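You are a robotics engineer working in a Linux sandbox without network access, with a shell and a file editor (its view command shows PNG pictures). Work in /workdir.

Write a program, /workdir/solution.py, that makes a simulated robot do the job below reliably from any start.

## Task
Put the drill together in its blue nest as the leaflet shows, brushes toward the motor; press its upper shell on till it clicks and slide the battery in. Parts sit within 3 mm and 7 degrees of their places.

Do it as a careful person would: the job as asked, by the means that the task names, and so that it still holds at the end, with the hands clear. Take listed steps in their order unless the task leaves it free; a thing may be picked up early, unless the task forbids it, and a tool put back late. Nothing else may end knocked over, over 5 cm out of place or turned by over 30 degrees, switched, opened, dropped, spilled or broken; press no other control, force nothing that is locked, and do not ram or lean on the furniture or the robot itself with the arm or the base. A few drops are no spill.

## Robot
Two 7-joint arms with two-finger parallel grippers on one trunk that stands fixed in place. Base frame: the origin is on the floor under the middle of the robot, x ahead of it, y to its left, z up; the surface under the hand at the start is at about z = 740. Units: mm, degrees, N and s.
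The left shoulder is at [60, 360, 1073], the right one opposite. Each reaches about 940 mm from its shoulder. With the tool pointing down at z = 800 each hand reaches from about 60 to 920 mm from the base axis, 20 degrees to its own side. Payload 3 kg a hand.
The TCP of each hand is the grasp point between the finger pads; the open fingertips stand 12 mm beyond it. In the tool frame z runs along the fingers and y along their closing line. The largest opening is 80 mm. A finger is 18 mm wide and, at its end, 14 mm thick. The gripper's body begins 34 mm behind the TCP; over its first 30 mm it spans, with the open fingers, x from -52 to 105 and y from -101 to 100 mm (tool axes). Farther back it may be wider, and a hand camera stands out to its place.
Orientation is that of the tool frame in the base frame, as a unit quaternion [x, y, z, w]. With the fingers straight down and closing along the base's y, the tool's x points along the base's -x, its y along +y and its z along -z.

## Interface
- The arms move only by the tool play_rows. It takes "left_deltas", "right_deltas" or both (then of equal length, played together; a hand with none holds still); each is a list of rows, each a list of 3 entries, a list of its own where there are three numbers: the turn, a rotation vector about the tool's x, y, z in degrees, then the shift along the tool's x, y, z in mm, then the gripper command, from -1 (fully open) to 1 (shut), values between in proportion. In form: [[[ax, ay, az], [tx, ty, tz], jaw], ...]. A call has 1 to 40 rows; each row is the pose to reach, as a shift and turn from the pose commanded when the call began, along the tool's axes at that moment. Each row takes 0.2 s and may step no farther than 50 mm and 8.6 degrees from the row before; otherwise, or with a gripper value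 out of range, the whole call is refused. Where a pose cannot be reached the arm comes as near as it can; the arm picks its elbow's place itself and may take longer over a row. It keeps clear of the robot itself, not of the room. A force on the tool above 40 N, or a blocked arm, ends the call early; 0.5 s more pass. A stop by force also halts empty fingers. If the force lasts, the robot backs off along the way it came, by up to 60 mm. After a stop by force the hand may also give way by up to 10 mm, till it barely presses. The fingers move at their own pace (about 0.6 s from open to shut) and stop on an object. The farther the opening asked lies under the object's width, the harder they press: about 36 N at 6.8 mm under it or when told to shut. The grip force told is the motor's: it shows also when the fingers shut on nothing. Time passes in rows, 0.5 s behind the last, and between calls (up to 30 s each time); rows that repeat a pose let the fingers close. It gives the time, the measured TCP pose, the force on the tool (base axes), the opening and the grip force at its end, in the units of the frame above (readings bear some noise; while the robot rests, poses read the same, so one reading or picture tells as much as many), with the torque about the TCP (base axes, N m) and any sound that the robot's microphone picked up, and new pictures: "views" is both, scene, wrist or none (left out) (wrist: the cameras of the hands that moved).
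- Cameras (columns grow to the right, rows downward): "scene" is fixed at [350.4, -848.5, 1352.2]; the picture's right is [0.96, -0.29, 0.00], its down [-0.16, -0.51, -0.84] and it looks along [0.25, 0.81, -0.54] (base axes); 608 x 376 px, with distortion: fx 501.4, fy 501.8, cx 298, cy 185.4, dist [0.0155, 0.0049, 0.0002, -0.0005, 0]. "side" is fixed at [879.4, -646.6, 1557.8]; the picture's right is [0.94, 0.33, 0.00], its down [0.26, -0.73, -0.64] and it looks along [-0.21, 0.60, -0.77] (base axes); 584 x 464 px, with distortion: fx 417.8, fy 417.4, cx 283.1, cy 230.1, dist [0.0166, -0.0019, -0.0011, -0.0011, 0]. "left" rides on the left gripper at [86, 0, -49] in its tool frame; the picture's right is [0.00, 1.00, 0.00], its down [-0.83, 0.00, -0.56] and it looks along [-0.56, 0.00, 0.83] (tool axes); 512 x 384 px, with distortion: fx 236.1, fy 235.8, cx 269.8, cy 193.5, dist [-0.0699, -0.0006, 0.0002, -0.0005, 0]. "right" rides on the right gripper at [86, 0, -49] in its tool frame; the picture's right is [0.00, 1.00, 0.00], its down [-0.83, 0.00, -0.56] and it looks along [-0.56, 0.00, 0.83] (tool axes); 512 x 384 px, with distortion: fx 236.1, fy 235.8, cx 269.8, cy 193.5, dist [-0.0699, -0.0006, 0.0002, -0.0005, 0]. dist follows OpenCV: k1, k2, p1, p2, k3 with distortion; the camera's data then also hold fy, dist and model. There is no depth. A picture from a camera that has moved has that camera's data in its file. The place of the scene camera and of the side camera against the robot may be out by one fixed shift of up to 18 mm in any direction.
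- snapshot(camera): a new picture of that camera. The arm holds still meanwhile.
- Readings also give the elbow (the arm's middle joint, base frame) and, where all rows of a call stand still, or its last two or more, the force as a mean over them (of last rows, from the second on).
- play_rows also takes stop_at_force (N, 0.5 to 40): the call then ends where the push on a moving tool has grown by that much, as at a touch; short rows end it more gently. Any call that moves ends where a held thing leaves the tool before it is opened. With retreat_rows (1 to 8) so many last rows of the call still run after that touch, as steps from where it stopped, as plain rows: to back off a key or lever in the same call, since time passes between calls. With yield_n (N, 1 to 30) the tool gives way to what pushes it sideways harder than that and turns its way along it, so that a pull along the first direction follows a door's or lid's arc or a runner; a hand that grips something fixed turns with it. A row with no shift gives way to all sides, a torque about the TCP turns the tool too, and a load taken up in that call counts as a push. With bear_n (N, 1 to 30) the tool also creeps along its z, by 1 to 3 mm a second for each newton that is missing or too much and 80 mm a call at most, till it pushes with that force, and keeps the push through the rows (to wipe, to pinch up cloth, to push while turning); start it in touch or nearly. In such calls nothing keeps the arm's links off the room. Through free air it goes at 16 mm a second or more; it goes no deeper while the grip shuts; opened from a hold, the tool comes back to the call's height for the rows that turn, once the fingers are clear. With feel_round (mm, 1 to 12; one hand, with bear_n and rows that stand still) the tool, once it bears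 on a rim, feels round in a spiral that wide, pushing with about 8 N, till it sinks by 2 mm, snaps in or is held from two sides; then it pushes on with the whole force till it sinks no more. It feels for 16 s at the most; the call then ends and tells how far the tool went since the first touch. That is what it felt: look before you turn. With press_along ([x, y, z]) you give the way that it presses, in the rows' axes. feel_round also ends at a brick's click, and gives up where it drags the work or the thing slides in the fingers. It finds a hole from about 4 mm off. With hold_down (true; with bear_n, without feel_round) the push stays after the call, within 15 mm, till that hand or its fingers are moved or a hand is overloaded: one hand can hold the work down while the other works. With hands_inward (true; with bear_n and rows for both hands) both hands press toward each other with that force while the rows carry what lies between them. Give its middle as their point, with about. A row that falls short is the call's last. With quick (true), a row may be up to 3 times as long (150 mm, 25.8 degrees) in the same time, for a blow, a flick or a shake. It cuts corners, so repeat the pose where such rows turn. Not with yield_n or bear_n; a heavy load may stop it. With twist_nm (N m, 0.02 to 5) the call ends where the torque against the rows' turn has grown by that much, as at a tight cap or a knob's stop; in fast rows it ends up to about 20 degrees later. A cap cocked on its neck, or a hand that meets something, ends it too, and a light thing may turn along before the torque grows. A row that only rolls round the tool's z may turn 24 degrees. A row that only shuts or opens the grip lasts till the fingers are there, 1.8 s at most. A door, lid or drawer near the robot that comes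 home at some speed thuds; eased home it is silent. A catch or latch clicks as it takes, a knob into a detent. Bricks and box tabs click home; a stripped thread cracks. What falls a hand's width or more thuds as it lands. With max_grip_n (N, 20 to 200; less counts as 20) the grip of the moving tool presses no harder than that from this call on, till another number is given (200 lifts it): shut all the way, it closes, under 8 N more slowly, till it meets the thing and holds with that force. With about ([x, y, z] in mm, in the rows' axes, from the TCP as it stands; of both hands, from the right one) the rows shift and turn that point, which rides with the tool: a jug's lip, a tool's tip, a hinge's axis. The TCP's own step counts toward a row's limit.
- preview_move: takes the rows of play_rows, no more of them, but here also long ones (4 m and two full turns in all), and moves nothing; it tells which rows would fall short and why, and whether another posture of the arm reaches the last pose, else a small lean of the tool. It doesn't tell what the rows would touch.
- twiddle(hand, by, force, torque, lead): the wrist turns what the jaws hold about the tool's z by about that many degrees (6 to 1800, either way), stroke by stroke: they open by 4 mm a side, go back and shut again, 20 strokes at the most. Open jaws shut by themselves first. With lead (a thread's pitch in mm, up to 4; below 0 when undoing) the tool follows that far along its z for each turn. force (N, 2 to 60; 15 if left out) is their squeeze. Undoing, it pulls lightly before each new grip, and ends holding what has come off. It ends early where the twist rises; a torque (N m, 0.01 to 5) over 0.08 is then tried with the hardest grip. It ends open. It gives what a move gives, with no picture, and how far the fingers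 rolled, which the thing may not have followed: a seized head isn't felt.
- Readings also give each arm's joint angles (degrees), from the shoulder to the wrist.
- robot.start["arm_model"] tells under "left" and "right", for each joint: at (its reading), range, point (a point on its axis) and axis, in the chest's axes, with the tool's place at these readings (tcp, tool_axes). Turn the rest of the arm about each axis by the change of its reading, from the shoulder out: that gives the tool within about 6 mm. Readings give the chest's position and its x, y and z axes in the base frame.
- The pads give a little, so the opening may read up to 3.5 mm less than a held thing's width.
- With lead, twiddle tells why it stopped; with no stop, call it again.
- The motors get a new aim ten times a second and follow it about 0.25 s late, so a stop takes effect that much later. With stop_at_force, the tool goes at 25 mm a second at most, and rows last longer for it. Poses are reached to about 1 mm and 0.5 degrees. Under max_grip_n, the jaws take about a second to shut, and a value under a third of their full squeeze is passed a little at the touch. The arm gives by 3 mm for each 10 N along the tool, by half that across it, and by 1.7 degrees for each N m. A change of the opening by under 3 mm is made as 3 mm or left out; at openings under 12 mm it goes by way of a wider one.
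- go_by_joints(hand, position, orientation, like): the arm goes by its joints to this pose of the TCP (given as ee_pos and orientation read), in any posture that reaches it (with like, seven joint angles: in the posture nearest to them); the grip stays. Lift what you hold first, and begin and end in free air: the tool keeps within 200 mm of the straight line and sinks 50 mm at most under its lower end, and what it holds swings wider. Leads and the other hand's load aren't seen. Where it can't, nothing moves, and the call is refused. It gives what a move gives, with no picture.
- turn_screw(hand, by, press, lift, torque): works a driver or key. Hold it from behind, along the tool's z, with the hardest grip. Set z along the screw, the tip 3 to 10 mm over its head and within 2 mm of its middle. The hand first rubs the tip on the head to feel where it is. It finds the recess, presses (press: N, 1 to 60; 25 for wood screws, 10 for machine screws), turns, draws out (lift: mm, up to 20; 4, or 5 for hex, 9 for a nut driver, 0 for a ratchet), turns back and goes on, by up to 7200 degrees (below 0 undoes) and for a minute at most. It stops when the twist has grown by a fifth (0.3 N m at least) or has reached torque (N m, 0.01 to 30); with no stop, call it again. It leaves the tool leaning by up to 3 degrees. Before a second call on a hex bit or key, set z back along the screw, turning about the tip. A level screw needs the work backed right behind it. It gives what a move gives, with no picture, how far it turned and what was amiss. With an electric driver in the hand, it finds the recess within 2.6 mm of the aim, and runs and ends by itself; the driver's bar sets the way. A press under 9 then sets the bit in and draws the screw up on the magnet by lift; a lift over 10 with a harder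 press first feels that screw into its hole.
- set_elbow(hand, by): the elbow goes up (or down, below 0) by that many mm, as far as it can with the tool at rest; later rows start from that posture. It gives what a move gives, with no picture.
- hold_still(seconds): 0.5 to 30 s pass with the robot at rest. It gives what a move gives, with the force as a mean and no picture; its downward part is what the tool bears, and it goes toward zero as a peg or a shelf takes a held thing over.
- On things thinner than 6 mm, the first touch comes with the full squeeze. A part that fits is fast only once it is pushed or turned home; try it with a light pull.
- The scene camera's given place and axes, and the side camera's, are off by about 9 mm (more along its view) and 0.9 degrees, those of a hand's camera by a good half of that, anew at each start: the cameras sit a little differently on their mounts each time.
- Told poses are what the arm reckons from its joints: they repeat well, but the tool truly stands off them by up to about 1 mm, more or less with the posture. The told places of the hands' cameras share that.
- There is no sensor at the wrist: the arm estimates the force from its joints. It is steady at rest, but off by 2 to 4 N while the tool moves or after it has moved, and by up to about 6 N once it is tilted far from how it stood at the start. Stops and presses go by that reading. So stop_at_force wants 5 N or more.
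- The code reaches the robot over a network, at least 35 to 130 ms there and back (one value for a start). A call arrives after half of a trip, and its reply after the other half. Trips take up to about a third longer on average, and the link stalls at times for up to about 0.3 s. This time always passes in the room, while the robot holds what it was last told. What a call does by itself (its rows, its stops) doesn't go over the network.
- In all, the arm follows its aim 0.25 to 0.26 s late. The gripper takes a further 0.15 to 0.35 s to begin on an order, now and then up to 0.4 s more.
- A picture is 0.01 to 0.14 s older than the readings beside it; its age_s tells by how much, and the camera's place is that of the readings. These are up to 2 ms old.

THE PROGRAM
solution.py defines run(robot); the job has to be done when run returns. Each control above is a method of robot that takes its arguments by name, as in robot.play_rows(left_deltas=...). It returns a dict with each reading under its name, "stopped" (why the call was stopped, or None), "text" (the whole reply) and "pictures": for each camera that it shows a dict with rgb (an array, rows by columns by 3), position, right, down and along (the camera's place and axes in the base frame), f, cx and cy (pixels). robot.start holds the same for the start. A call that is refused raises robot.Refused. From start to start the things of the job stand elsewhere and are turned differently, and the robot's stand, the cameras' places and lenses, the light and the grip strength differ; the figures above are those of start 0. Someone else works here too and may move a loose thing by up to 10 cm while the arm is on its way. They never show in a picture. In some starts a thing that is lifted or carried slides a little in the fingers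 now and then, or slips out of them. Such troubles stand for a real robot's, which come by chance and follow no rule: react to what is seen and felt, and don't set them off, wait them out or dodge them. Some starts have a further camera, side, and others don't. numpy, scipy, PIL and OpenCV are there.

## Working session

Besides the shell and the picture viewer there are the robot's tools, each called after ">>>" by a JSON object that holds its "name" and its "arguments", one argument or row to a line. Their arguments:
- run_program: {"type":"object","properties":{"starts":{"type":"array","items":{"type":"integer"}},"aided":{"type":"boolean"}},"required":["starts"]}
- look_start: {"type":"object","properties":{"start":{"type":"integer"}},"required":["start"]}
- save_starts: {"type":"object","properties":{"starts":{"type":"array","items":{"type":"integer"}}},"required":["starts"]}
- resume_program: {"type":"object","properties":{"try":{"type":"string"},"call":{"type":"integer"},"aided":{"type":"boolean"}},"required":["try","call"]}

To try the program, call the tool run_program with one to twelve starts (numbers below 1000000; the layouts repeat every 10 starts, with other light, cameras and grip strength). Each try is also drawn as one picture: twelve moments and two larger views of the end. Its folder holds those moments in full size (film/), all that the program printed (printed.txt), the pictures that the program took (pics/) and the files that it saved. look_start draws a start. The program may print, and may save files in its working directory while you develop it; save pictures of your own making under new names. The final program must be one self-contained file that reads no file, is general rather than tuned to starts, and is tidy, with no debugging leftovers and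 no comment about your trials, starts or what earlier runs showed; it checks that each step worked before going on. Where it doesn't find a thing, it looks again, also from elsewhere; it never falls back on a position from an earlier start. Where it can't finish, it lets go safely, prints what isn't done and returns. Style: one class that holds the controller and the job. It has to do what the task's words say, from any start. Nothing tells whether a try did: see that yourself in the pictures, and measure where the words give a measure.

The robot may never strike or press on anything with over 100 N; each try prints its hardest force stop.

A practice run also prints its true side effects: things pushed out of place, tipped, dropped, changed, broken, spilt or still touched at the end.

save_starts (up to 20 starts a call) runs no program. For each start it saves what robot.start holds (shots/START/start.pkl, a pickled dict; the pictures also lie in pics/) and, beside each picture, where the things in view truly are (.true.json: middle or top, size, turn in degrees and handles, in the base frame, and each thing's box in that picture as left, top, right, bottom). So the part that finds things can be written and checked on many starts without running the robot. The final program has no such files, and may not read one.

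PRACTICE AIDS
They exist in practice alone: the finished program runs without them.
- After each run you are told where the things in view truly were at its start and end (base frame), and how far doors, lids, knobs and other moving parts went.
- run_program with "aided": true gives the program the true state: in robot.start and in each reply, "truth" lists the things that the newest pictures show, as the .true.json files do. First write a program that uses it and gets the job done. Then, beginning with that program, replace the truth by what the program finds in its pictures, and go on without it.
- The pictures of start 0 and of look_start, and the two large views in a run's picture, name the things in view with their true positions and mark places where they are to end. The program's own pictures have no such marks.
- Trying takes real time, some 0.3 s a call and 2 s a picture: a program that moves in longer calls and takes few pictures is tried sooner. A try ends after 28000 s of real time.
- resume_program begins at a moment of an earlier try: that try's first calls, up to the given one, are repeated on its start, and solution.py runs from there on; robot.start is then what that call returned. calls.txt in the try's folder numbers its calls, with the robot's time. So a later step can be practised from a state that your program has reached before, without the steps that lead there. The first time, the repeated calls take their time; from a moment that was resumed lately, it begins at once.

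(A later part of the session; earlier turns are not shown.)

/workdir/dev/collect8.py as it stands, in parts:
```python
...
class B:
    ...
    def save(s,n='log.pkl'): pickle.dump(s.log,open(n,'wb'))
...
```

>>> {"name": "run_program", "arguments": {
  "starts": [70,71,72,73,74,75]
}}

```text
start 70: the program ran to its end; ended at 841 s after 170 calls; force stops 0; side effects: none; picture: runs/039_start70/film.png
truly, at the start (base frame, mm): gear unit with chuck middle [822.0, 246.0, 760.0], turned -173.0 degrees; drill motor middle [768.0, 60.0, 758.0], turned -46.0 degrees; brass brush holder middle [658.0, 156.0, 752.0], turned 26.0 degrees; brass brush holder middle [881.0, 162.0, 752.0], turned 150.0 degrees; dust filter middle [786.0, -42.0, 753.0], turned 67.0 degrees; red speed slide middle [469.0, 2.0, 751.0], turned -161.0 degrees; white work light middle [567.0, 199.0, 751.0], turned 72.0 degrees; yellow reversing lever middle [499.0, 133.0, 751.0], turned 116.0 degrees; belt clip middle [710.0, 128.0, 751.0], turned -167.0 degrees; trigger switch middle [501.0, 246.0, 756.0], turned 122.0 degrees; blue capacitor middle [615.0, 105.0, 755.0], turned -46.0 degrees; green control board middle [781.0, -105.0, 756.0], turned 65.0 degrees; grey terminal block middle [629.0, -236.0, 755.0], turned 25.0 degrees; drill battery middle [404.0, -141.0, 764.0], turned -146.0 degrees; upper drill shell middle [702.0, -358.0, 752.0], turned -6.0 degrees; lower drill shell middle [637.0, -84.0, 758.0], turned -90.0 degrees
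truly, at the end (base frame, mm): gear unit with chuck middle [822.0, 246.0, 760.0], turned -173.0 degrees; drill motor middle [768.0, 60.0, 758.0], turned -46.0 degrees; brass brush holder middle [714.0, -125.0, 770.0], turned 90.0 degrees; brass brush holder middle [685.0, -124.0, 770.0], turned -90.0 degrees; dust filter middle [700.0, -112.0, 762.0], turned 90.0 degrees; red speed slide middle [469.0, 2.0, 751.0], turned -161.0 degrees; white work light middle [567.0, 199.0, 751.0], turned 72.0 degrees; yellow reversing lever middle [499.0, 133.0, 751.0], turned 116.0 degrees; belt clip middle [710.0, 128.0, 751.0], turned -167.0 degrees; trigger switch middle [501.0, 246.0, 756.0], turned 122.0 degrees; blue capacitor middle [615.0, 105.0, 755.0], turned -46.0 degrees; green control board middle [440.0, 60.0, 756.0], turned 65.0 degrees; grey terminal block middle [629.0, -236.0, 755.0], turned 25.0 degrees; drill battery middle [404.0, -141.0, 764.0], turned -146.0 degrees; upper drill shell middle [702.0, -358.0, 752.0], turned -6.0 degrees
Setback: the brush holder stands otherwise than it seemed.
Setback: the dust filter slipped out of the fingers.
Setback: there is no way to take the dust filter.
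Setback: there is no way to take the dust filter.
Setback: there is no way to take the dust filter.
Setback: there is no way to take the dust filter.
Setback: there is no way to take the dust filter.
Setback: there is no way to take the dust filter.
Setback: there is no way to take the dust filter.
Setback: there is no way to take the dust filter.
Setback: there is no way to take the dust filter.
Setback: there is no way to take the dust filter.
Setback: there is no way to take the dust filter.
Not done: the dust filter is not in its place; the reversing lever is not in its place; the work light is not in its place; the speed slide is not in its place; the belt clip is not in its place; the motor is not in its place; the gear unit is not in its place; the terminal block is not in its place; the control board is not in its place; the capacitor is not in its place; the trigger switch is not in its place; the upper shell is not in its place; the battery is not in its place.

start 71: the program ran to its end; ended at 1265 s after 491 calls; force stops 0; side effects: none; picture: runs/039_start71/film.png
truly, at the start (base frame, mm): gear unit with chuck middle [812.0, 172.0, 760.0], turned 37.0 degrees; drill motor middle [854.0, -46.0, 758.0], turned -84.0 degrees; brass brush holder middle [658.0, 97.0, 752.0], turned 88.0 degrees; brass brush holder middle [714.0, 54.0, 752.0], turned 149.0 degrees; dust filter middle [419.0, 7.0, 753.0], turned 9.0 degrees; red speed slide middle [522.0, 23.0, 751.0], turned -19.0 degrees; white work light middle [833.0, -127.0, 751.0], turned 156.0 degrees; yellow reversing lever middle [423.0, -46.0, 751.0], turned 20.0 degrees; belt clip middle [458.0, -222.0, 751.0], turned -54.0 degrees; trigger switch middle [615.0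, 121.0, 756.0], turned -88.0 degrees; blue capacitor middle [724.0, 109.0, 755.0], turned 88.0 degrees; green control board middle [833.0, 87.0, 756.0], turned 57.0 degrees; grey terminal block middle [767.0, 79.0, 755.0], turned 39.0 degrees; drill battery middle [558.0, -303.0, 764.0], turned 57.0 degrees; upper drill shell middle [762.0, -393.0, 752.0], turned 96.0 degrees; lower drill shell middle [687.0, -134.0, 758.0], turned -90.0 degrees
truly, at the end (base frame, mm): gear unit with chuck middle [750.0, -58.0, 770.0], turned -90.0 degrees; drill motor middle [750.0, -156.0, 770.0], turned -90.0 degrees; brass brush holder middle [736.0, -176.0, 770.0], turned -90.0 degrees; brass brush holder middle [764.0, -176.0, 770.0], turned 90.0 degrees; dust filter middle [750.0, -197.0, 770.0], turned -90.0 degrees; red speed slide middle [778.0, -93.0, 770.0], turned -90.0 degrees; white work light middle [722.0, -84.0, 770.0], turned 90.0 degrees; yellow reversing lever middle [709.0, -118.0, 769.0], turned 10.0 degrees; belt clip middle [630.0, -186.0, 770.0], turned -170.0 degrees; trigger switch middle [691.0, -136.0, 770.0], turned -80.0 degrees; blue capacitor middle [669.0, -152.0, 769.0], turned 7.0 degrees; green control board middle [654.0, -155.0, 770.0], turned -80.0 degrees; grey terminal block middle [642.0, -157.0, 769.0], turned -80.0 degrees; drill battery middle [599.0, -165.0, 770.0], turned -80.0 degrees; upper drill shell middle [688.0, -134.0, 782.0], turned -90.0 degrees
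Setback: the brush holder slipped out of the fingers.
Setback: the brush holder is not where it was.
Setback: the work light slipped out of the fingers.
Setback: the motor slipped out of the fingers.
Setback: the capacitor slipped out of the fingers.
The drill is together.

start 72: the program ran to its end; ended at 1036 s after 455 calls; force stops 0; side effects: none; picture: runs/039_start72/film.png
truly, at the start (base frame, mm): gear unit with chuck middle [565.0, 190.0, 760.0], turned 149.0 degrees; drill motor middle [480.0, -23.0, 758.0], turned 16.0 degrees; brass brush holder middle [638.0, 279.0, 752.0], turned -54.0 degrees; brass brush holder middle [718.0, 105.0, 752.0], turned 50.0 degrees; dust filter middle [777.0, 169.0, 753.0], turned 44.0 degrees; red speed slide middle [805.0, -93.0, 751.0], turned -48.0 degrees; white work light middle [780.0, -1.0, 751.0], turned -107.0 degrees; yellow reversing lever middle [681.0, 211.0, 751.0], turned -156.0 degrees; belt clip middle [556.0, 100.0, 751.0], turned -138.0 degrees; trigger switch middle [446.0, 121.0, 756.0], turned 61.0 degrees; blue capacitor middle [765.0, 219.0, 755.0], turned 126.0 degrees; green control board middle [491.0, -86.0, 756.0], turned 148.0 degrees; grey terminal block middle [705.0, -197.0, 755.0], turned 171.0 degrees; drill battery middle [474.0, -305.0, 764.0], turned 10.0 degrees; upper drill shell middle [683.0, -328.0, 752.0], turned 8.0 degrees; lower drill shell middle [637.0, -84.0, 758.0], turned -90.0 degrees
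truly, at the end (base frame, mm): gear unit with chuck middle [699.0, -7.0, 770.0], turned -89.0 degrees; drill motor middle [700.0, -106.0, 770.0], turned -90.0 degrees; brass brush holder middle [685.0, -125.0, 770.0], turned -90.0 degrees; brass brush holder middle [714.0, -126.0, 770.0], turned 90.0 degrees; dust filter middle [700.0, -147.0, 770.0], turned 90.0 degrees; red speed slide middle [727.0, -44.0, 770.0], turned -90.0 degrees; white work light middle [672.0, -34.0, 770.0], turned 90.0 degrees; yellow reversing lever middle [659.0, -68.0, 769.0], turned 10.0 degrees; belt clip middle [581.0, -136.0, 770.0], turned -170.0 degrees; trigger switch middle [640.0, -86.0, 770.0], turned -80.0 degrees; blue capacitor middle [619.0, -103.0, 769.0], turned -109.0 degrees; green control board middle [604.0, -106.0, 770.0], turned 100.0 degrees; grey terminal block middle [592.0, -108.0, 769.0], turned 100.0 degrees; drill battery middle [548.0, -115.0, 770.0], turned -80.0 degrees; upper drill shell middle [638.0, -85.0, 782.0], turned -90.0 degrees
Setback: the work light slipped out of the fingers.
Setback: the trigger switch is not where it was.
Setback: the trigger switch slipped out of the fingers.
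The drill is together.

start 73: the program ran to its end; ended at 936 s after 415 calls; force stops 0; side effects: none; picture: runs/039_start73/film.png
truly, at the start (base frame, mm): gear unit with chuck middle [793.0, 241.0, 760.0], turned -132.0 degrees; drill motor middle [785.0, -133.0, 758.0], turned 15.0 degrees; brass brush holder middle [480.0, 196.0, 752.0], turned 159.0 degrees; brass brush holder middle [652.0, 131.0, 752.0], turned 172.0 degrees; dust filter middle [438.0, 167.0, 753.0], turned -87.0 degrees; red speed slide middle [545.0, 139.0, 751.0], turned 122.0 degrees; white work light middle [771.0, 48.0, 751.0], turned 94.0 degrees; yellow reversing lever middle [695.0, 78.0, 751.0], turned 140.0 degrees; belt clip middle [545.0, 213.0, 751.0], turned 51.0 degrees; trigger switch middle [480.0, -241.0, 756.0], turned 100.0 degrees; blue capacitor middle [589.0, 151.0, 755.0], turned 108.0 degrees; green control board middle [582.0, -313.0, 756.0], turned -62.0 degrees; grey terminal block middle [804.0, 56.0, 755.0], turned 131.0 degrees; drill battery middle [480.0, 37.0, 764.0], turned -100.0 degrees; upper drill shell middle [739.0, -328.0, 752.0], turned -8.0 degrees; lower drill shell middle [637.0, -84.0, 758.0], turned -90.0 degrees
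truly, at the end (base frame, mm): gear unit with chuck middle [700.0, -8.0, 770.0], turned -90.0 degrees; drill motor middle [699.0, -107.0, 770.0], turned -90.0 degrees; brass brush holder middle [685.0, -125.0, 770.0], turned -91.0 degrees; brass brush holder middle [714.0, -126.0, 770.0], turned 90.0 degrees; dust filter middle [700.0, -147.0, 770.0], turned -90.0 degrees; red speed slide middle [727.0, -44.0, 770.0], turned -91.0 degrees; white work light middle [672.0, -34.0, 770.0], turned 90.0 degrees; yellow reversing lever middle [658.0, -68.0, 769.0], turned 10.0 degrees; belt clip middle [580.0, -135.0, 770.0], turned -170.0 degrees; trigger switch middle [640.0, -87.0, 770.0], turned -80.0 degrees; blue capacitor middle [619.0, -102.0, 769.0], turned 27.0 degrees; green control board middle [604.0, -105.0, 770.0], turned -80.0 degrees; grey terminal block middle [591.0, -108.0, 769.0], turned 100.0 degrees; drill battery middle [548.0, -114.0, 770.0], turned -80.0 degrees; upper drill shell middle [638.0, -84.0, 782.0], turned -90.0 degrees
Setback: the motor is not where it was.
The drill is together.

start 74: the program ran to its end; ended at 909 s after 416 calls; force stops 0; side effects: none; picture: runs/039_start74/film.png
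truly, at the start (base frame, mm): gear unit with chuck middle [778.0, 174.0, 760.0], turned -89.0 degrees; drill motor middle [765.0, 14.0, 758.0], turned 86.0 degrees; brass brush holder middle [555.0, 17.0, 752.0], turned 4.0 degrees; brass brush holder middle [440.0, 90.0, 752.0], turned 134.0 degrees; dust filter middle [626.0, 126.0, 753.0], turned 6.0 degrees; red speed slide middle [790.0, -82.0, 751.0], turned 178.0 degrees; white work light middle [576.0, 63.0, 751.0], turned -180.0 degrees; yellow reversing lever middle [624.0, 56.0, 751.0], turned -1.0 degrees; belt clip middle [685.0, 196.0, 751.0], turned 74.0 degrees; trigger switch middle [572.0, 193.0, 756.0], turned 85.0 degrees; blue capacitor middle [733.0, 115.0, 755.0], turned 112.0 degrees; green control board middle [852.0, -379.0, 756.0], turned 35.0 degrees; grey terminal block middle [487.0, -370.0, 755.0], turned -63.0 degrees; drill battery middle [469.0, -120.0, 764.0], turned 79.0 degrees; upper drill shell middle [661.0, -374.0, 752.0], turned -109.0 degrees; lower drill shell middle [637.0, -134.0, 758.0], turned -90.0 degrees
truly, at the end (base frame, mm): gear unit with chuck middle [700.0, -58.0, 770.0], turned -90.0 degrees; drill motor middle [699.0, -156.0, 770.0], turned -90.0 degrees; brass brush holder middle [714.0, -176.0, 770.0], turned 90.0 degrees; brass brush holder middle [685.0, -176.0, 770.0], turned -90.0 degrees; dust filter middle [700.0, -197.0, 770.0], turned -90.0 degrees; red speed slide middle [727.0, -94.0, 770.0], turned -90.0 degrees; white work light middle [673.0, -83.0, 770.0], turned 90.0 degrees; yellow reversing lever middle [659.0, -118.0, 769.0], turned 10.0 degrees; belt clip middle [581.0, -185.0, 770.0], turned -170.0 degrees; trigger switch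 middle [640.0, -137.0, 770.0], turned -81.0 degrees; blue capacitor middle [619.0, -153.0, 769.0], turned 35.0 degrees; green control board middle [603.0, -155.0, 770.0], turned -80.0 degrees; grey terminal block middle [592.0, -157.0, 769.0], turned 100.0 degrees; drill battery middle [549.0, -164.0, 770.0], turned -80.0 degrees; upper drill shell middle [638.0, -134.0, 782.0], turned -90.0 degrees
Setback: the motor is not where it was.
The drill is together.

start 75: the program ran to its end; ended at 870 s after 415 calls; force stops 0; side effects: none; picture: runs/039_start75/film.png
truly, at the start (base frame, mm): gear unit with chuck middle [720.0, 275.0, 760.0], turned -168.0 degrees; drill motor middle [760.0, 34.0, 758.0], turned -89.0 degrees; brass brush holder middle [707.0, 179.0, 752.0], turned -102.0 degrees; brass brush holder middle [701.0, 98.0, 752.0], turned -178.0 degrees; dust filter middle [571.0, 213.0, 753.0], turned -161.0 degrees; red speed slide middle [544.0, -202.0, 751.0], turned 93.0 degrees; white work light middle [898.0, 253.0, 751.0], turned 55.0 degrees; yellow reversing lever middle [399.0, 13.0, 751.0], turned 134.0 degrees; belt clip middle [655.0, 147.0, 751.0], turned 70.0 degrees; trigger switch middle [577.0, 84.0, 756.0], turned 96.0 degrees; blue capacitor middle [801.0, -69.0, 755.0], turned 169.0 degrees; green control board middle [784.0, 144.0, 756.0], turned -60.0 degrees; grey terminal block middle [757.0, -164.0, 755.0], turned -157.0 degrees; drill battery middle [390.0, -173.0, 764.0], turned 147.0 degrees; upper drill shell middle [633.0, -373.0, 752.0], turned 0.0 degrees; lower drill shell middle [637.0, -84.0, 758.0], turned -90.0 degrees
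truly, at the end (base frame, mm): gear unit with chuck middle [699.0, -7.0, 770.0], turned -89.0 degrees; drill motor middle [700.0, -106.0, 770.0], turned -90.0 degrees; brass brush holder middle [685.0, -125.0, 770.0], turned -90.0 degrees; brass brush holder middle [714.0, -125.0, 770.0], turned 90.0 degrees; dust filter middle [700.0, -147.0, 770.0], turned 89.0 degrees; red speed slide middle [727.0, -43.0, 770.0], turned -90.0 degrees; white work light middle [672.0, -33.0, 770.0], turned 90.0 degrees; yellow reversing lever middle [658.0, -68.0, 769.0], turned 10.0 degrees; belt clip middle [581.0, -136.0, 770.0], turned -170.0 degrees; trigger switch middle [640.0, -86.0, 770.0], turned -80.0 degrees; blue capacitor middle [619.0, -103.0, 769.0], turned -158.0 degrees; green control board middle [604.0, -106.0, 770.0], turned 100.0 degrees; grey terminal block middle [592.0, -108.0, 769.0], turned -80.0 degrees; drill battery middle [550.0, -115.0, 770.0], turned -80.0 degrees; upper drill shell middle [638.0, -85.0, 782.0], turned -90.0 degrees
The drill is together.
```

View /workdir/runs/039_start70/film.png

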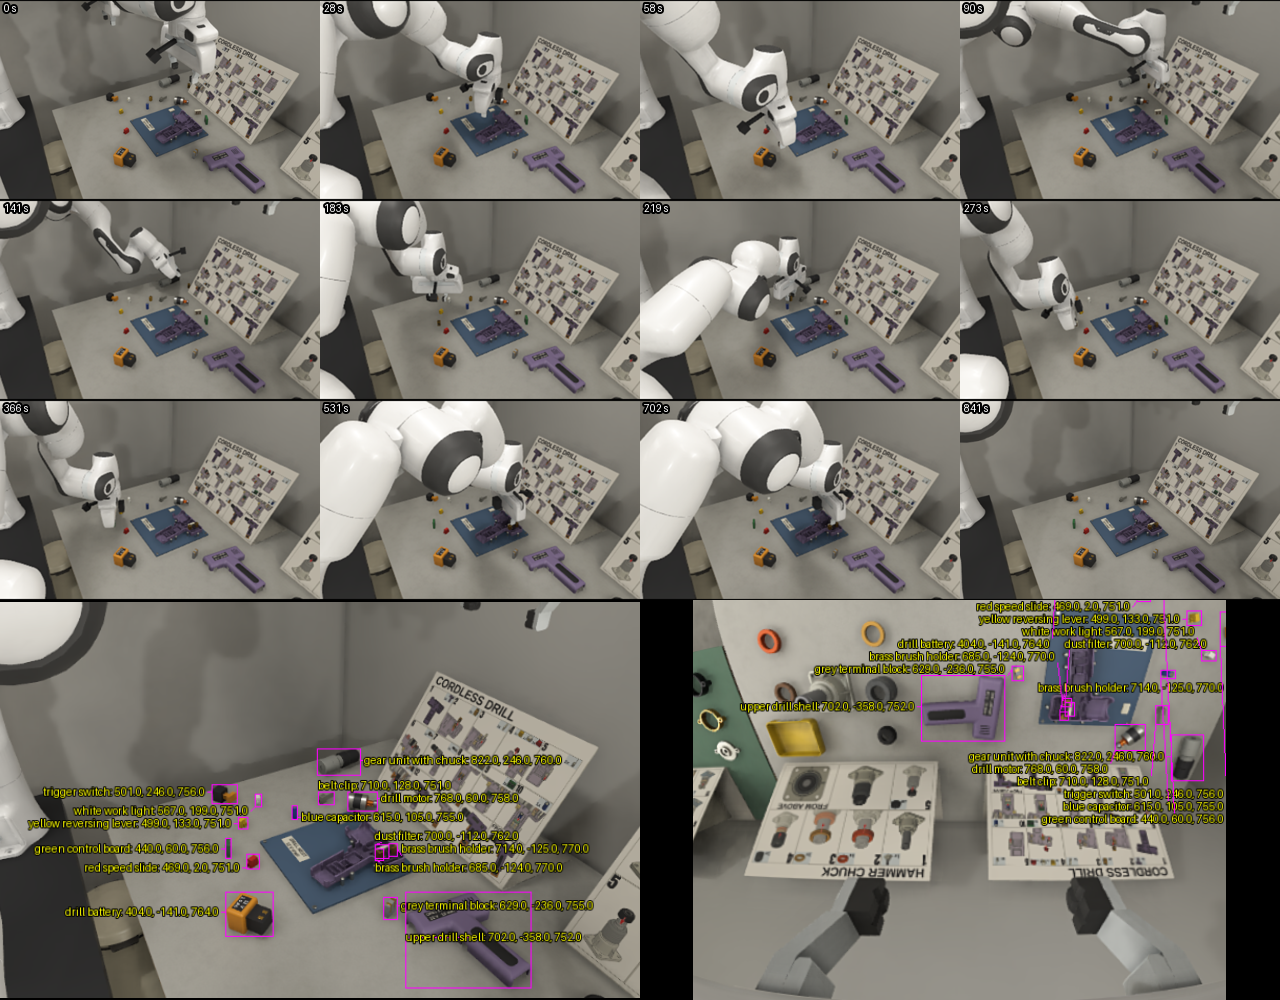

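```bash
cd /workdir/runs/039_start70 && ls pics | tail -60 | tr '\n' ' ' && sed -n 55,110p calls.txt | cut -c1-200
```

```text
162_right.json 162_right.png 163_right.json 163_right.png 164_right.json 164_right.png 167_right.json 167_right.png 168_right.json 168_right.png 169_right.json 169_right.png 172_right.json 172_right.png 173_right.json 173_right.png 174_right.json 174_right.png 177_right.json 177_right.png 178_right.json 178_right.png 179_right.json 179_right.png 182_right.json 182_right.png 183_right.json 183_right.png 184_right.json 184_right.png 187_right.json 187_right.png 188_right.json 188_right.png 189_right.json 189_right.png 192_right.json 192_right.png 193_right.json 193_right.png 194_right.json 194_right.png 197_right.json 197_right.png 198_right.json 198_right.png 199_right.json 199_right.png 202_right.json 202_right.png 203_right.json 203_right.png 204_right.json 204_right.png 207_right.json 207_right.png 208_right.json 208_right.png 209_right.json 209_right.png 55 164.5 s play_rows
56 166.2 s play_rows
57 173.2 s play_rows
58 176.8 s go_by_joints
59 176.9 s preview_move
60 182.7 s play_rows
61 184.7 s play_rows
62 187.2 s play_rows
63 189.9 s play_rows
64 191.4 s play_rows
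65 196.5 s play_rows
66 198.3 s play_rows
67 199.5 s play_rows
68 200.9 s play_rows
69 204.8 s play_rows
70 205.6 s play_rows
71 207.7 s play_rows
72 209.4 s play_rows
73 211.0 s play_rows
74 211.4 s preview_move
75 214.7 s play_rows
76 216.7 s play_rows
77 219.0 s play_rows
78 221.9 s play_rows
79 223.4 s play_rows
80 228.3 s play_rows
81 229.9 s play_rows
82 231.2 s play_rows
83 232.5 s play_rows
84 233.3 s play_rows
85 234.2 s play_rows
86 235.0 s play_rows
87 235.9 s play_rows
88 236.7 s play_rows
89 237.6 s play_rows
90 241.2 s play_rows
91 242.0 s play_rows
92 244.1 s play_rows
93 245.8 s play_rows
94 247.5 s play_rows
95 248.1 s preview_move
96 255.3 s play_rows
97 257.3 s play_rows
98 259.6 s play_rows
99 262.6 s play_rows
100 264.0 s play_rows
101 270.2 s play_rows
102 273.3 s play_rows
103 274.1 s play_rows
104 276.2 s play_rows
105 277.9 s play_rows
106 278.1 s preview_move
107 282.0 s play_rows
108 283.9 s play_rows
109 286.3 s play_rows
110 289.1 s play_rows
```

```bash
cd /workdir/runs/039_start70 && sed -n 110,175p calls.txt | cut -c1-100 | tr '\n' ';' && ls pics/*.png | sed 's/pics.//' | tr '\n' ' '; python3 - <<'E'
from PIL import Image
import glob
fs=sorted(glob.glob('pics/*_right.png'))
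fs=[f for f in fs if int(f[5:8])>=207]
W=Image.new('RGB',(1536,384))
for i,f in enumerate(fs[:3]): W.paste(Image.open(f),(512*i,0))
W.save('/tmp/a.png')
E
```

```text
110 289.1 s play_rows;111 290.7 s play_rows;112 295.7 s play_rows;113 297.4 s play_rows;114 298.5 s play_rows;115 304.2 s play_rows;116 308.0 s play_rows;117 313.1 s play_rows;118 343.3 s preview_move;119 350.6 s play_rows;120 352.6 s play_rows;121 355.0 s play_rows;122 357.8 s play_rows;123 359.3 s play_rows;124 366.4 s play_rows;125 369.4 s play_rows;126 370.3 s play_rows;127 372.2 s play_rows;128 373.9 s play_rows;129 397.5 s play_rows;130 401.6 s play_rows;131 405.1 s play_rows;132 409.5 s play_rows;133 440.4 s play_rows;134 446.9 s play_rows;135 450.4 s play_rows;136 454.8 s play_rows;137 485.6 s play_rows;138 492.1 s play_rows;139 495.7 s play_rows;140 500.0 s play_rows;141 530.9 s play_rows;142 537.4 s play_rows;143 541.0 s play_rows;144 545.3 s play_rows;145 574.8 s play_rows;146 581.3 s play_rows;147 584.9 s play_rows;148 589.2 s play_rows;149 617.8 s play_rows;150 624.4 s play_rows;151 627.9 s play_rows;152 632.2 s play_rows;153 659.7 s play_rows;154 666.2 s play_rows;155 669.7 s play_rows;156 674.0 s play_rows;157 702.5 s play_rows;158 709.0 s play_rows;159 712.5 s play_rows;160 716.9 s play_rows;161 747.1 s play_rows;162 753.6 s play_rows;163 757.1 s play_rows;164 761.4 s play_rows;165 788.6 s play_rows;166 795.1 s play_rows;167 798.6 s play_rows;168 802.9 s play_rows;169 838.8 s play_rows;170 841.1 s go_by_joints;000_left.png 000_right.png 000_scene.png 000_side.png 004_right.png 007_right.png 010_right.png 012_right.png 015_right.png 017_right.png 020_right.png 022_right.png 025_right.png 027_right.png 033_left.png 036_left.png 039_left.png 041_left.png 044_left.png 046_left.png 049_left.png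 051_left.png 054_left.png 056_left.png 060_left.png 063_left.png 064_left.png 065_left.png 073_left.png 079_right.png 081_right.png 082_right.png 085_right.png 088_right.png 092_right.png 095_right.png 097_right.png 098_right.png 099_right.png 103_right.png 105_right.png 116_right.png 119_right.png 121_right.png 122_right.png 124_right.png 131_right.png 134_right.png 135_right.png 136_right.png 140_right.png 143_right.png 144_right.png 146_right.png 149_right.png 150_right.png 151_right.png 158_right.png 162_right.png 163_right.png 164_right.png 167_right.png 168_right.png 169_right.png 172_right.png 173_right.png 174_right.png 177_right.png 178_right.png 179_right.png 182_right.png 183_right.png 184_right.png 187_right.png 188_right.png 189_right.png 192_right.png 193_right.png 194_right.png 197_right.png 198_right.png 199_right.png 202_right.png 203_right.png 204_right.png 207_right.png 208_right.png 209_right.png 
```

View /tmp/a.png

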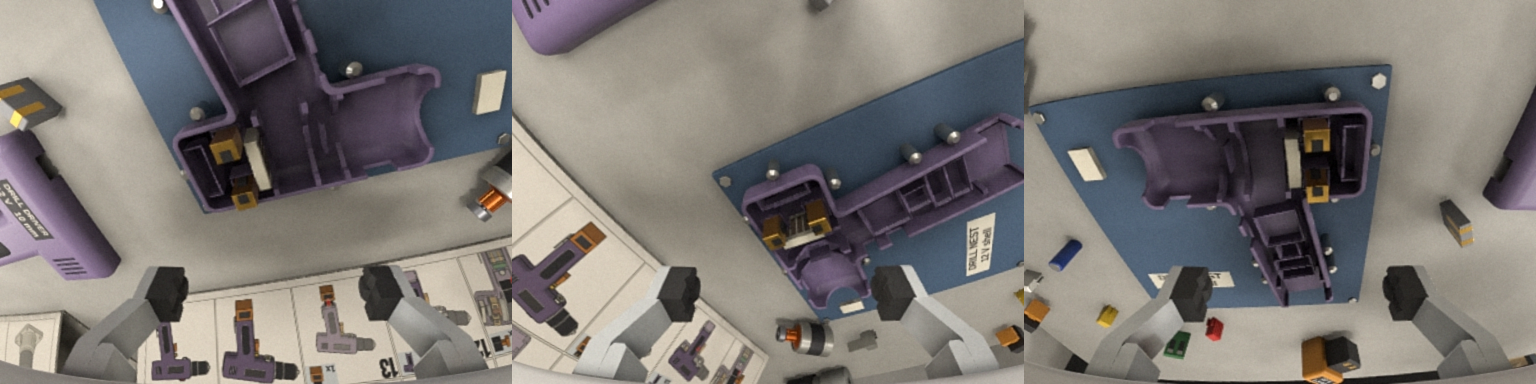

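```bash
cd /workdir && cat dev/wrap.py && cat dev/exp_slip.py && cat dev/jr.sh && grep -n "# dev" src/*.py | cut -c1-170 && ls dev | tr '\n' ' '
```

```text
# ================================================================ development only
import pickle, time, os, sys, traceback
np.set_printoptions(suppress=True, linewidth=200, precision=1)
DEV = Record(calls=0, tiles=[], t0=time.time(), quiet=False, pics=0, offline=False, time=0, truth={})
def _f(v, n=1): return '[' + ' '.join(('%.' + str(n) + 'f') % x for x in np.ravel(v)) + ']'
def _rgb(v): return np.clip(v.image[:, :, ::-1] * 150, 0, 255).astype(np.uint8)
def _overlay(it, v, scene, text, n=200, dots=True):
    c = middle(it); half = max(it.shape.radius * 1.15, 26)
    d = unit(c - v.pose[:3, 3]); r = unit(np.cross(v.pose[:3, 1], d)); dn = np.cross(d, r); g = np.mgrid[-1:1:n * 1j, -1:1:n * 1j] * half
    im = cv2.remap(_rgb(v), project(v, c + g[1][..., None] * r + g[0][..., None] * dn).astype(np.float32), None, cv2.INTER_CUBIC)
    if dots:
        e = outline(it, v.pose[:3, 3], [it] + scene + v.near); q = e.points - v.pose[:3, 3]; q = q / (q @ d)[:, None] * length(c - v.pose[:3, 3])
        for a, b in zip(q @ r, q @ dn): cv2.circle(im, (int((a / half + 1) * (n - 1) * 2), int((b / half + 1) * (n - 1) * 2)), 2, (0, 255, 0), -1, cv2.LINE_AA, 2)
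    cv2.putText(im, text, (2, 12), 0, .4, (0, 0, 255), 1)
    return im
def _tile(it, views, job, text):
    for v in views:
        cv2.imwrite('tile_%03d_%03d.jpg' % (DEV.calls, DEV.pics), _overlay(it, v, [o for o in job.around(it) if o.shape is not it.shape], '%d %s' % (DEV.calls, text))); DEV.pics += 1
def trace(what, *a):
    p = lambda *x: print('#%d' % DEV.calls, *x, flush=True)
    if what == 'play':
        hand, options, miss, r = a; n = hand.name
        extra = r['text'] if DEV.text else ''
        sound = ['HEARD ' + str(r['heard'])] if r.get('heard') else []
        p('  .', n[0], _f(r[n + '_ee_pos']), 'miss', _f(miss), 'F', _f(r[n + '_ft_force']), 'gap', r[n + '_finger_gap'], r[n + '_grasp_force'], options or '', (r['stopped'] or '').split('; the commanded')[0].replace('the force on the tool changed by as much as was asked', 'touch'), *sound, *[k + ': ' + str(r[k])[:150] for k in r if 'reach' in k or 'short' in k])
    elif what == 'calib':
        hand, job, support, shift = a
        p('calib', hand.name, 'shift', _f(shift), 'support %.2f' % support, _f(six(hand.camera @ inverse(hand.mount))), 'nest', _f(job.shell.pose[:3, 3]), '%.2f' % heading(job.shell.pose), 'cpu %.0f' % time.process_time())
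    elif what == 'found':
        part, it = a
        p('found', part.kind.name, it and (_f(middle(it), 0), round(heading(it.pose)), round(it.score, 2)))
    elif what == 'examined':
        part, it, views, job = a
        if it:
            p('EXAMINED', part.kind.name, _f(middle(it), 0), 'up', _f(it.pose[2, :3], 2), 'yaw %.0f score %.2f' % (heading(it.pose), it.score), 'truth', [(t['centre'], t['yaw'], t['tilt']) for n, t in DEV.truth.values() if NAMES.get(t['name']) == part.kind.name and n > DEV.calls - 6], 'cpu %.0f' % time.process_time())
            _tile(it, views[:2], job, 'examined')
    elif what == 'recognise':
        part, found, newest = a
        p('  recognise', part.kind.name, [it and round(it.score, 2) for it in found], 'newest', newest and round(newest, 2))
    elif what == 'fit':
        tag, it, views, fit, job, delta = a
        p('  fit', tag, 'support %.2f' % fit, 'delta', _f(delta, 2))
        if tag != 'shell' and len(views) < 3: _tile(it, views, job, tag)
    elif what == 'plan':
        plan, job = a
        p('PLAN', plan.part.kind.name, plan.hand.name, 'cost %.0f' % plan.cost, 'at', _f(job.stance(plan.hand, plan.start @ plan.reach), 0), 'w %.0f %.0f' % (plan.grip.width, plan.gap), plan.base.kind.name if plan.base else '', '' if plan.final else 'to ' + _f(job.stance(plan.hand, plan.goal @ plan.grip.tool), 0), 'cpu %.0f t %.0f' % (time.process_time(), DEV.time))
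    elif what == 'checkpoint':
        job = a[0]
        if job.parts[-3].home: judge(job)
        robot, job.robot = job.robot, None
        for it in job.parts: it.shape.templates.clear()
        for h in job.hands: h.__dict__.pop('first_view', None)
        marks = [it.kind.mark for it in job.parts]
        for it in job.parts: it.kind.mark = None
        pickle.dump((DEV.calls, job.__dict__), open('state_%03d.pkl' % DEV.calls, 'wb')); job.robot = robot
        for it, m in zip(job.parts, marks): it.kind.mark = m
    else:
        p(what, *[_f(x, 2) if isinstance(x, np.ndarray) else x for x in a])
DEV.text = False
class Logged:
    def __init__(self, robot):
        self.robot, self.start, self.Refused = robot, robot.start, robot.Refused
        self.file = open('log.pkl', 'wb'); self.keep('start', {}, robot.start)
    def keep(self, name, args, reply):
        reply = dict(reply)
        reply['pictures'] = {k: dict(v, rgb=cv2.imencode('.png', v['rgb'])[1]) for k, v in (reply.get('pictures') or {}).items()}
        pickle.dump((DEV.calls, name, args, reply), self.file); self.file.flush()
    def __getattr__(self, name):
        def call(**args):
            DEV.calls += 1
            reply = getattr(self.robot, name)(**args); DEV.time = reply.get('time', DEV.time)
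            for t in reply.get('truth') or []:
                if ('lever' in t['name'] or 'clip' in t['name']) and t['tilt'] != DEV.truth.get(t['name'] + '0', (0, {'tilt': 0}))[1]['tilt']: print('#%d TILT' % DEV.calls, t['name'], t['tilt'], 't', DEV.time)
            for t in reply.get('truth') or []: DEV.truth[t['name'] + str(int(t['centre'][0] > 700) * ('brush' in t['name']))] = (DEV.calls, t)
            self.keep(name, args, reply); return reply
        return call
def truths(*names):
    for k, (n, t) in DEV.truth.items():
        if not names or any(x in k for x in names): print('#%d truth' % n, k, t['centre'], 'yaw', t['yaw'], 'tilt', t['tilt'], t['foot_top_z'])
def run(robot):
    if not RESUME: job = DrillJob(Logged(robot))
    else:
        job = DrillJob.__new__(DrillJob); job.robot = Logged(robot)
        DEV.calls, state = pickle.load(open(RESUME, 'rb')); state.pop('robot'); job.__dict__.update(state)
        for it, fresh in zip(job.parts, [Record(kind=k, seat=s) for k in kinds() for s in k.seats]): it.kind, it.shape, it.seat, it.tries = fresh.kind, fresh.kind.shape, fresh.seat, 0
        for it in [job.table, job.shell, job.plate] + job.cards: it.lost = False
        job.survey = lambda: None
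    real, sys.stdout = sys.stdout, open('trace.txt', 'w')
    try: experiment(job) if 'experiment' in globals() else job.run()
    finally: sys.stdout.flush(); sys.stdout = real
    print(*[l for l in open('trace.txt') if l.startswith(('Setback', 'Not done', 'The drill'))][-8:], sep='', end='')
    print('cpu %.0f real %.0f robot %.0f calls %d' % (time.process_time(), time.time() - DEV.t0, DEV.time, DEV.calls))
NAMES={'brass brush holder':'brush holder','dust filter':'dust filter','yellow reversing lever':'reversing lever','white work light':'work light','red speed slide':'speed slide','belt clip':'belt clip','drill motor':'motor','gear unit with chuck':'gear unit','grey terminal block':'terminal block','green control board':'control board','blue capacitor':'capacitor','trigger switch':'trigger switch','upper drill shell':'upper shell','drill battery':'battery'}
def judge(job, tag='JUDGE'):
    if not job.robot.start.get('truth'): return
    T = job.robot.robot.snapshot(camera='scene')['truth']; DEV.calls += 1
    top = [t for t in T if t['name'] == 'lower drill shell'] or [t for t in T if t['name'] == 'upper drill shell' and job.lid.home]
    if not top: return
    S = pose((*top[0]['centre'][:2], TABLE), top[0]['yaw'] * .5 + heading(job.shell.pose) * .5) @ pose((*-job.lid.shape.middle[:2], 0)); out = []
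    for t in T:
        c = [(apply(inverse(S), t['centre']) - apply(p.seat, p.shape.middle), p) for p in job.parts if p.kind.name == NAMES.get(t['name']) and p.home]
        if c:
            e, p = min(c, key=lambda x: length(x[0])); s = p.kind.symmetry
            out.append('%s %s y%.0f t%s' % (p.kind.name[:7], _f(e), (t['yaw'] - heading(S @ p.seat) + s / 2) % s - s / 2, t['tilt']))
    print(tag, ' | '.join(out))
def experiment(job):
    rng = np.random.default_rng(int(abs(job.read(job.hands[0], 'ee_pos')).sum() * 10))
    pick, play, state = DrillJob.pick, DrillJob.play, Record(armed=False, done=set())
    def my_pick(self, plan):
        pick(self, plan)
        if id(plan.part) not in state.done and plan.final:
            state.done.add(id(plan.part)); state.armed = rng.random() < 0.65
    def my_play(self, hand, tools, look=False, **options):
        if not (state.armed and hand.load): return play(self, hand, tools, look, **options)
        state.armed = False
        k = int(rng.integers(1, max(2, min(len(tools) - 1, 14))))
        rows = self.rows(hand, tools[:k + 2]); R = rows[hand.name + '_deltas']
        for r in R[k:]: r[2] = max(-1, 1 - (hand.load.width + 9) / 40)
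        print('#%d INJECT' % DEV.calls, hand.load.kind.name, 'row', k, _f(tools[k][:3, 3], 0))
        self.robot.play_rows(views='none', **rows); hand.aim = tools[:k + 2][-1]
        play(self, hand, [hand.aim] * 6)
        raise RuntimeError('the injected drop did not happen')
    DrillJob.pick, DrillJob.play = my_pick, my_play
    job.run()
#!/bin/bash
# brief result of runs: setbacks, examined, last judge (only large errors)
for r in /workdir/runs/$1*; do echo "== $(basename $r)"; grep -E "Setback|EXAMINED|Not done|Traceback" $r/trace.txt | cut -c1-175
grep JUDGE $r/trace.txt | tail -1 | python3 -c "
import sys,re,math
l=sys.stdin.read()[6:].strip(); out=[]; items=l.split(' | ') if l else []
for it in items:
    m=re.match(r'(.{1,7}?) \[(.*)\] y(\S+) t(\S+)',it); d=math.dist(list(map(float,m[2].split())),[0,0,0])
    if d>1.7 or float(m[4])>2 or (abs(float(m[3]))>2 and 'capa' not in it): out.append(it)
print('JUDGE',len(items),'in view;',' | '.join(out))"
done
src/e_job.py:177:            trace("play", hand, options, miss, self.reading)  # dev
src/e_job.py:258:        trace("note", "parked", hand.name, self.read(hand, "joint angles"), self.reading["stopped"])  # dev
src/e_job.py:330:        trace("calib", hand, self, support, shift)  # dev
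src/e_job.py:435:        trace("found", part, found)  # dev
src/e_job.py:444:        trace("examined", part, found, views, self)  # dev
src/e_job.py:466:        trace("recognise", part, found, newest)  # dev
src/e_job.py:481:        before = self.shell.pose  # dev
src/e_job.py:485:        trace("fit", "shell", top, views, 0, self, six(inverse(before) @ self.shell.pose))  # dev
src/e_job.py:501:        trace("fit", "seated " + part.kind.name, seen, views, support, self, six(inverse(part.pose) @ seen.pose))  # dev
src/e_job.py:648:        if "short" in reply["text"]: trace("note", "preview", hand.name, self.stance(hand, take), self.stance(hand, put), reply["text"][:200])  # dev
src/e_job.py:686:        trace("fit", "before grip", part, views[1:], 0, self, six(inverse(self.tool(hand)) @ part.pose @ plan.reach))  # dev
src/e_job.py:709:        trace("fit", "in hand" + " SLID" * int(slid), seen, [view], 0, self, shift)  # dev
src/e_job.py:740:        trace("note", "over", six(inverse(goal) @ self.tool(hand) @ part.hold))  # dev
src/e_job.py:743:        trace("note", "down", part.kind.name, six(inverse(goal) @ self.tool(hand) @ part.hold))  # dev
src/e_job.py:746:            trace("note", "slid", six(inverse(goal) @ self.tool(hand) @ part.hold))  # dev
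src/e_job.py:805:            trace("note", "righted", six(inverse(frame) @ self.tool(hand)))  # dev
src/e_job.py:821:        trace("plan", plan, self)  # dev
src/e_job.py:866:            if not part.tries: trace("checkpoint", self)  # dev
src/e_job.py:873:        trace("checkpoint", self)  # dev
src/e_job.py:881:        trace("checkpoint", self)  # dev
X.pkl ba.py base.py base2.py build.py cal8.pkl cam.py cases.py collect8.py crop.py d_search_v4.txt dims.pkl e_job_v2.txt e_job_v3.txt e_job_v4.txt edge.py exp_head.py exp_lever.py exp_slip.py fitparts.py jr.sh lay.py leaf.py lib.py log.py lower.pkl models0.py replay.py rv.py sc.py sheet.py shellcams.pkl slips.py stats.py t1.py t10.py t11.py t12.py t13.py t14.py t15.py t16.py t17.py t18.py t19.py t2.py t20.py t21.py t22.py t23.py t24.py t25.py t26.py t3.py t30.py t31.py t32.py t33.py t34.py t35.py t36.py t37.py t4.py t5.py t6.py t7.py t8.py t9.py tiles.py tr.sh wrap.py 
```

```bash
cd /workdir && cat /tmp/sub.py && cat dev/cases.py | head -40 && cat dev/lib.py | head -40 && cat dev/t36.py | head -40
```

```text
def sub(f,a,b):
    f='/workdir/src/'+f; s=open(f).read(); assert s.count(a)==1,(f,a,s.count(a)); open(f,'w').write(s.replace(a,b))
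exec(open('/workdir/dev/rv.py').read())
def cases(runs=('025_start10','025_start12','025_start15','025_start17','025_start19')):
    for run in runs:
        L=log.load(run); job=job_at(run,999,L); has={e[0] for e in L if e[3]['pictures'] and e[1]=='play_rows'}
        for k,c in enumerate(pickle.load(open(f'/workdir/runs/{run}/cases.pkl','rb'))):
            for p,f,l in zip(job.parts,c['poses'],c['lost']): p.pose,p.lost=f,l
            c['tag']=run[-2:]+'.%d'%k; c['job']=job; c['part']=job.parts[c['index']]
            c['closeN']=[n for n in range(c['close'][0]+1,c['close'][1]+1) if n in has]
            yield c
import sys,pickle,time,glob,os; sys.path.insert(0,'/workdir/dev')
for f in sorted(glob.glob('/workdir/src/[a-d]_*.py')): exec(open(f).read())
np.set_printoptions(suppress=True,linewidth=170,precision=2)
import cam
HANDS=('right','left')
NAMES={'brass brush holder':'brush holder','dust filter':'dust filter','yellow reversing lever':'reversing lever','white work light':'work light','red speed slide':'speed slide','belt clip':'belt clip','drill motor':'motor','gear unit with chuck':'gear unit','grey terminal block':'terminal block','green control board':'control board','blue capacitor':'capacitor','trigger switch':'trigger switch','upper drill shell':'upper shell','drill battery':'battery'}
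KINDS={k.name:k for k in kinds()}; LOWER=lower_shell(); PLATE=nest_plate(); LEAF=leaflet(); BODY,FINGER=hand_parts()
table=thing(shape([block('table',(250,1100),(-900,600),(700,740))],200),np.eye(4))
MOUNT=np.array([[0,-.8270,-.5622,85.8],[1,0,0,0],[0,-.5622,.8270,-48.7],[0,0,0,1]])
def truepose(t,body): return pose((*t['centre'][:2],740),t['yaw'])@pose((*-body.middle[:2],0))
def mkview(c,x=np.zeros(6),gap=80):
    v=straighten(c,table_colour(c['rgb'],np.array([155,150,136.]))); v.told=camera_pose(c); v.pose=v.told@nudge(x); v.tool=v.told@inverse(MOUNT)
    v.near=[thing(FINGER,v.tool@pose(yaw=a)@pose((0,gap/2,0))) for a in(0,180)]; return v
def rgb(v): return np.clip(v.image[:,:,::-1]*150,0,255).astype(np.uint8)
def overlay(it,v,scene,half,n=250,dots=True,text=''):
    c=middle(it); d=unit(c-v.pose[:3,3]); r=unit(np.cross(d,[0,0,1.])); dn=np.cross(d,r); g=np.mgrid[-1:1:n*1j,-1:1:n*1j]*half
    im=cv2.remap(rgb(v),project(v,c+g[1][...,None]*r+g[0][...,None]*dn).astype(np.float32),None,cv2.INTER_CUBIC)
    if dots:
        e=outline(it,v.pose[:3,3],[it]+scene+v.near); q=e.points-v.pose[:3,3]; q=q/(q@d)[:,None]*length(c-v.pose[:3,3])
        for a,b,s in zip(q@r,q@dn,e.step): cv2.circle(im,(int((a/half+1)*(n-1)*2),int((b/half+1)*(n-1)*2)),3,(0,255,0) if s.any() else (255,255,0),-1,cv2.LINE_AA,2)
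    if text: cv2.putText(im,text,(2,12),0,.42,(0,0,255),1)
    return im
def draw(v,its,scene=[]):
    im=rgb(v).copy()
    for it in its:
        for p in project(v,outline(it,v.pose[:3,3],its+scene).points): cv2.circle(im,tuple(np.int32(np.clip(p*4,-9999,9999))),3,(0,255,0),-1,cv2.LINE_AA,2)
    return im
def sheet(ims,n,name='m'):
    ims=list(ims)+[ims[0]*0]*(-len(ims)%n); cv2.imwrite(f'/workdir/pics/{name}.png',np.vstack([np.hstack(ims[i:i+n]) for i in range(0,len(ims),n)]))
def calib(vs,T,reaches=(12,8,5,3,2,1.5)):
    x=np.zeros(6); it=thing(PLATE,T); sh=thing(LOWER,T)
    for reach in reaches:
        rows=[];O=[]
        for v in vs:
            v.pose=v.told@nudge(x)
            for k,t in enumerate((it,sh)):
                p=profiles(t,v,[it,sh,table]+v.near,reach)
                if not p: continue
                L=levers(p,t.pose); rows.append(np.c_[-levers(p,v.pose),L,L*(k==0)]); O.append(peaks(p))
        rows=np.concatenate(rows); o,t=np.concatenate(O,1)
exec(open('/workdir/dev/rv.py').read()); trace=lambda *a:None
src=open('dev/t23.py').read(); exec(src[src.index('def plan_chain'):src.index('if __name__==\'__main__\'')])
L=log.load('032_start51')
for i in (0,3,11):
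  for spot in ((569,-312,788),(480,-20,740))[i>0:]:
    job=job_at('032_start51',91,L); job.reading=reply(L,0); job.in_reach=lambda p:True; p=job.parts[i]
    p.pose=standing(p.shape,np.array(spot,float),pose(yaw=117,roll=180)[:3,:3]); p.lost=False; t=time.time()
    try: plan=job.choose_plan(p); print(p.kind.name,spot,plan.part.kind.name,plan.hand.name,job.stance(plan.hand,plan.start@plan.reach).round(),job.stance(plan.hand,plan.goal@plan.grip.tool).round(),plan.goal[2,:3],plan.base and plan.base.kind.name,'%.0fs'%(time.time()-t),flush=True)
    except RuntimeError as e: print(p.kind.name,e)
```

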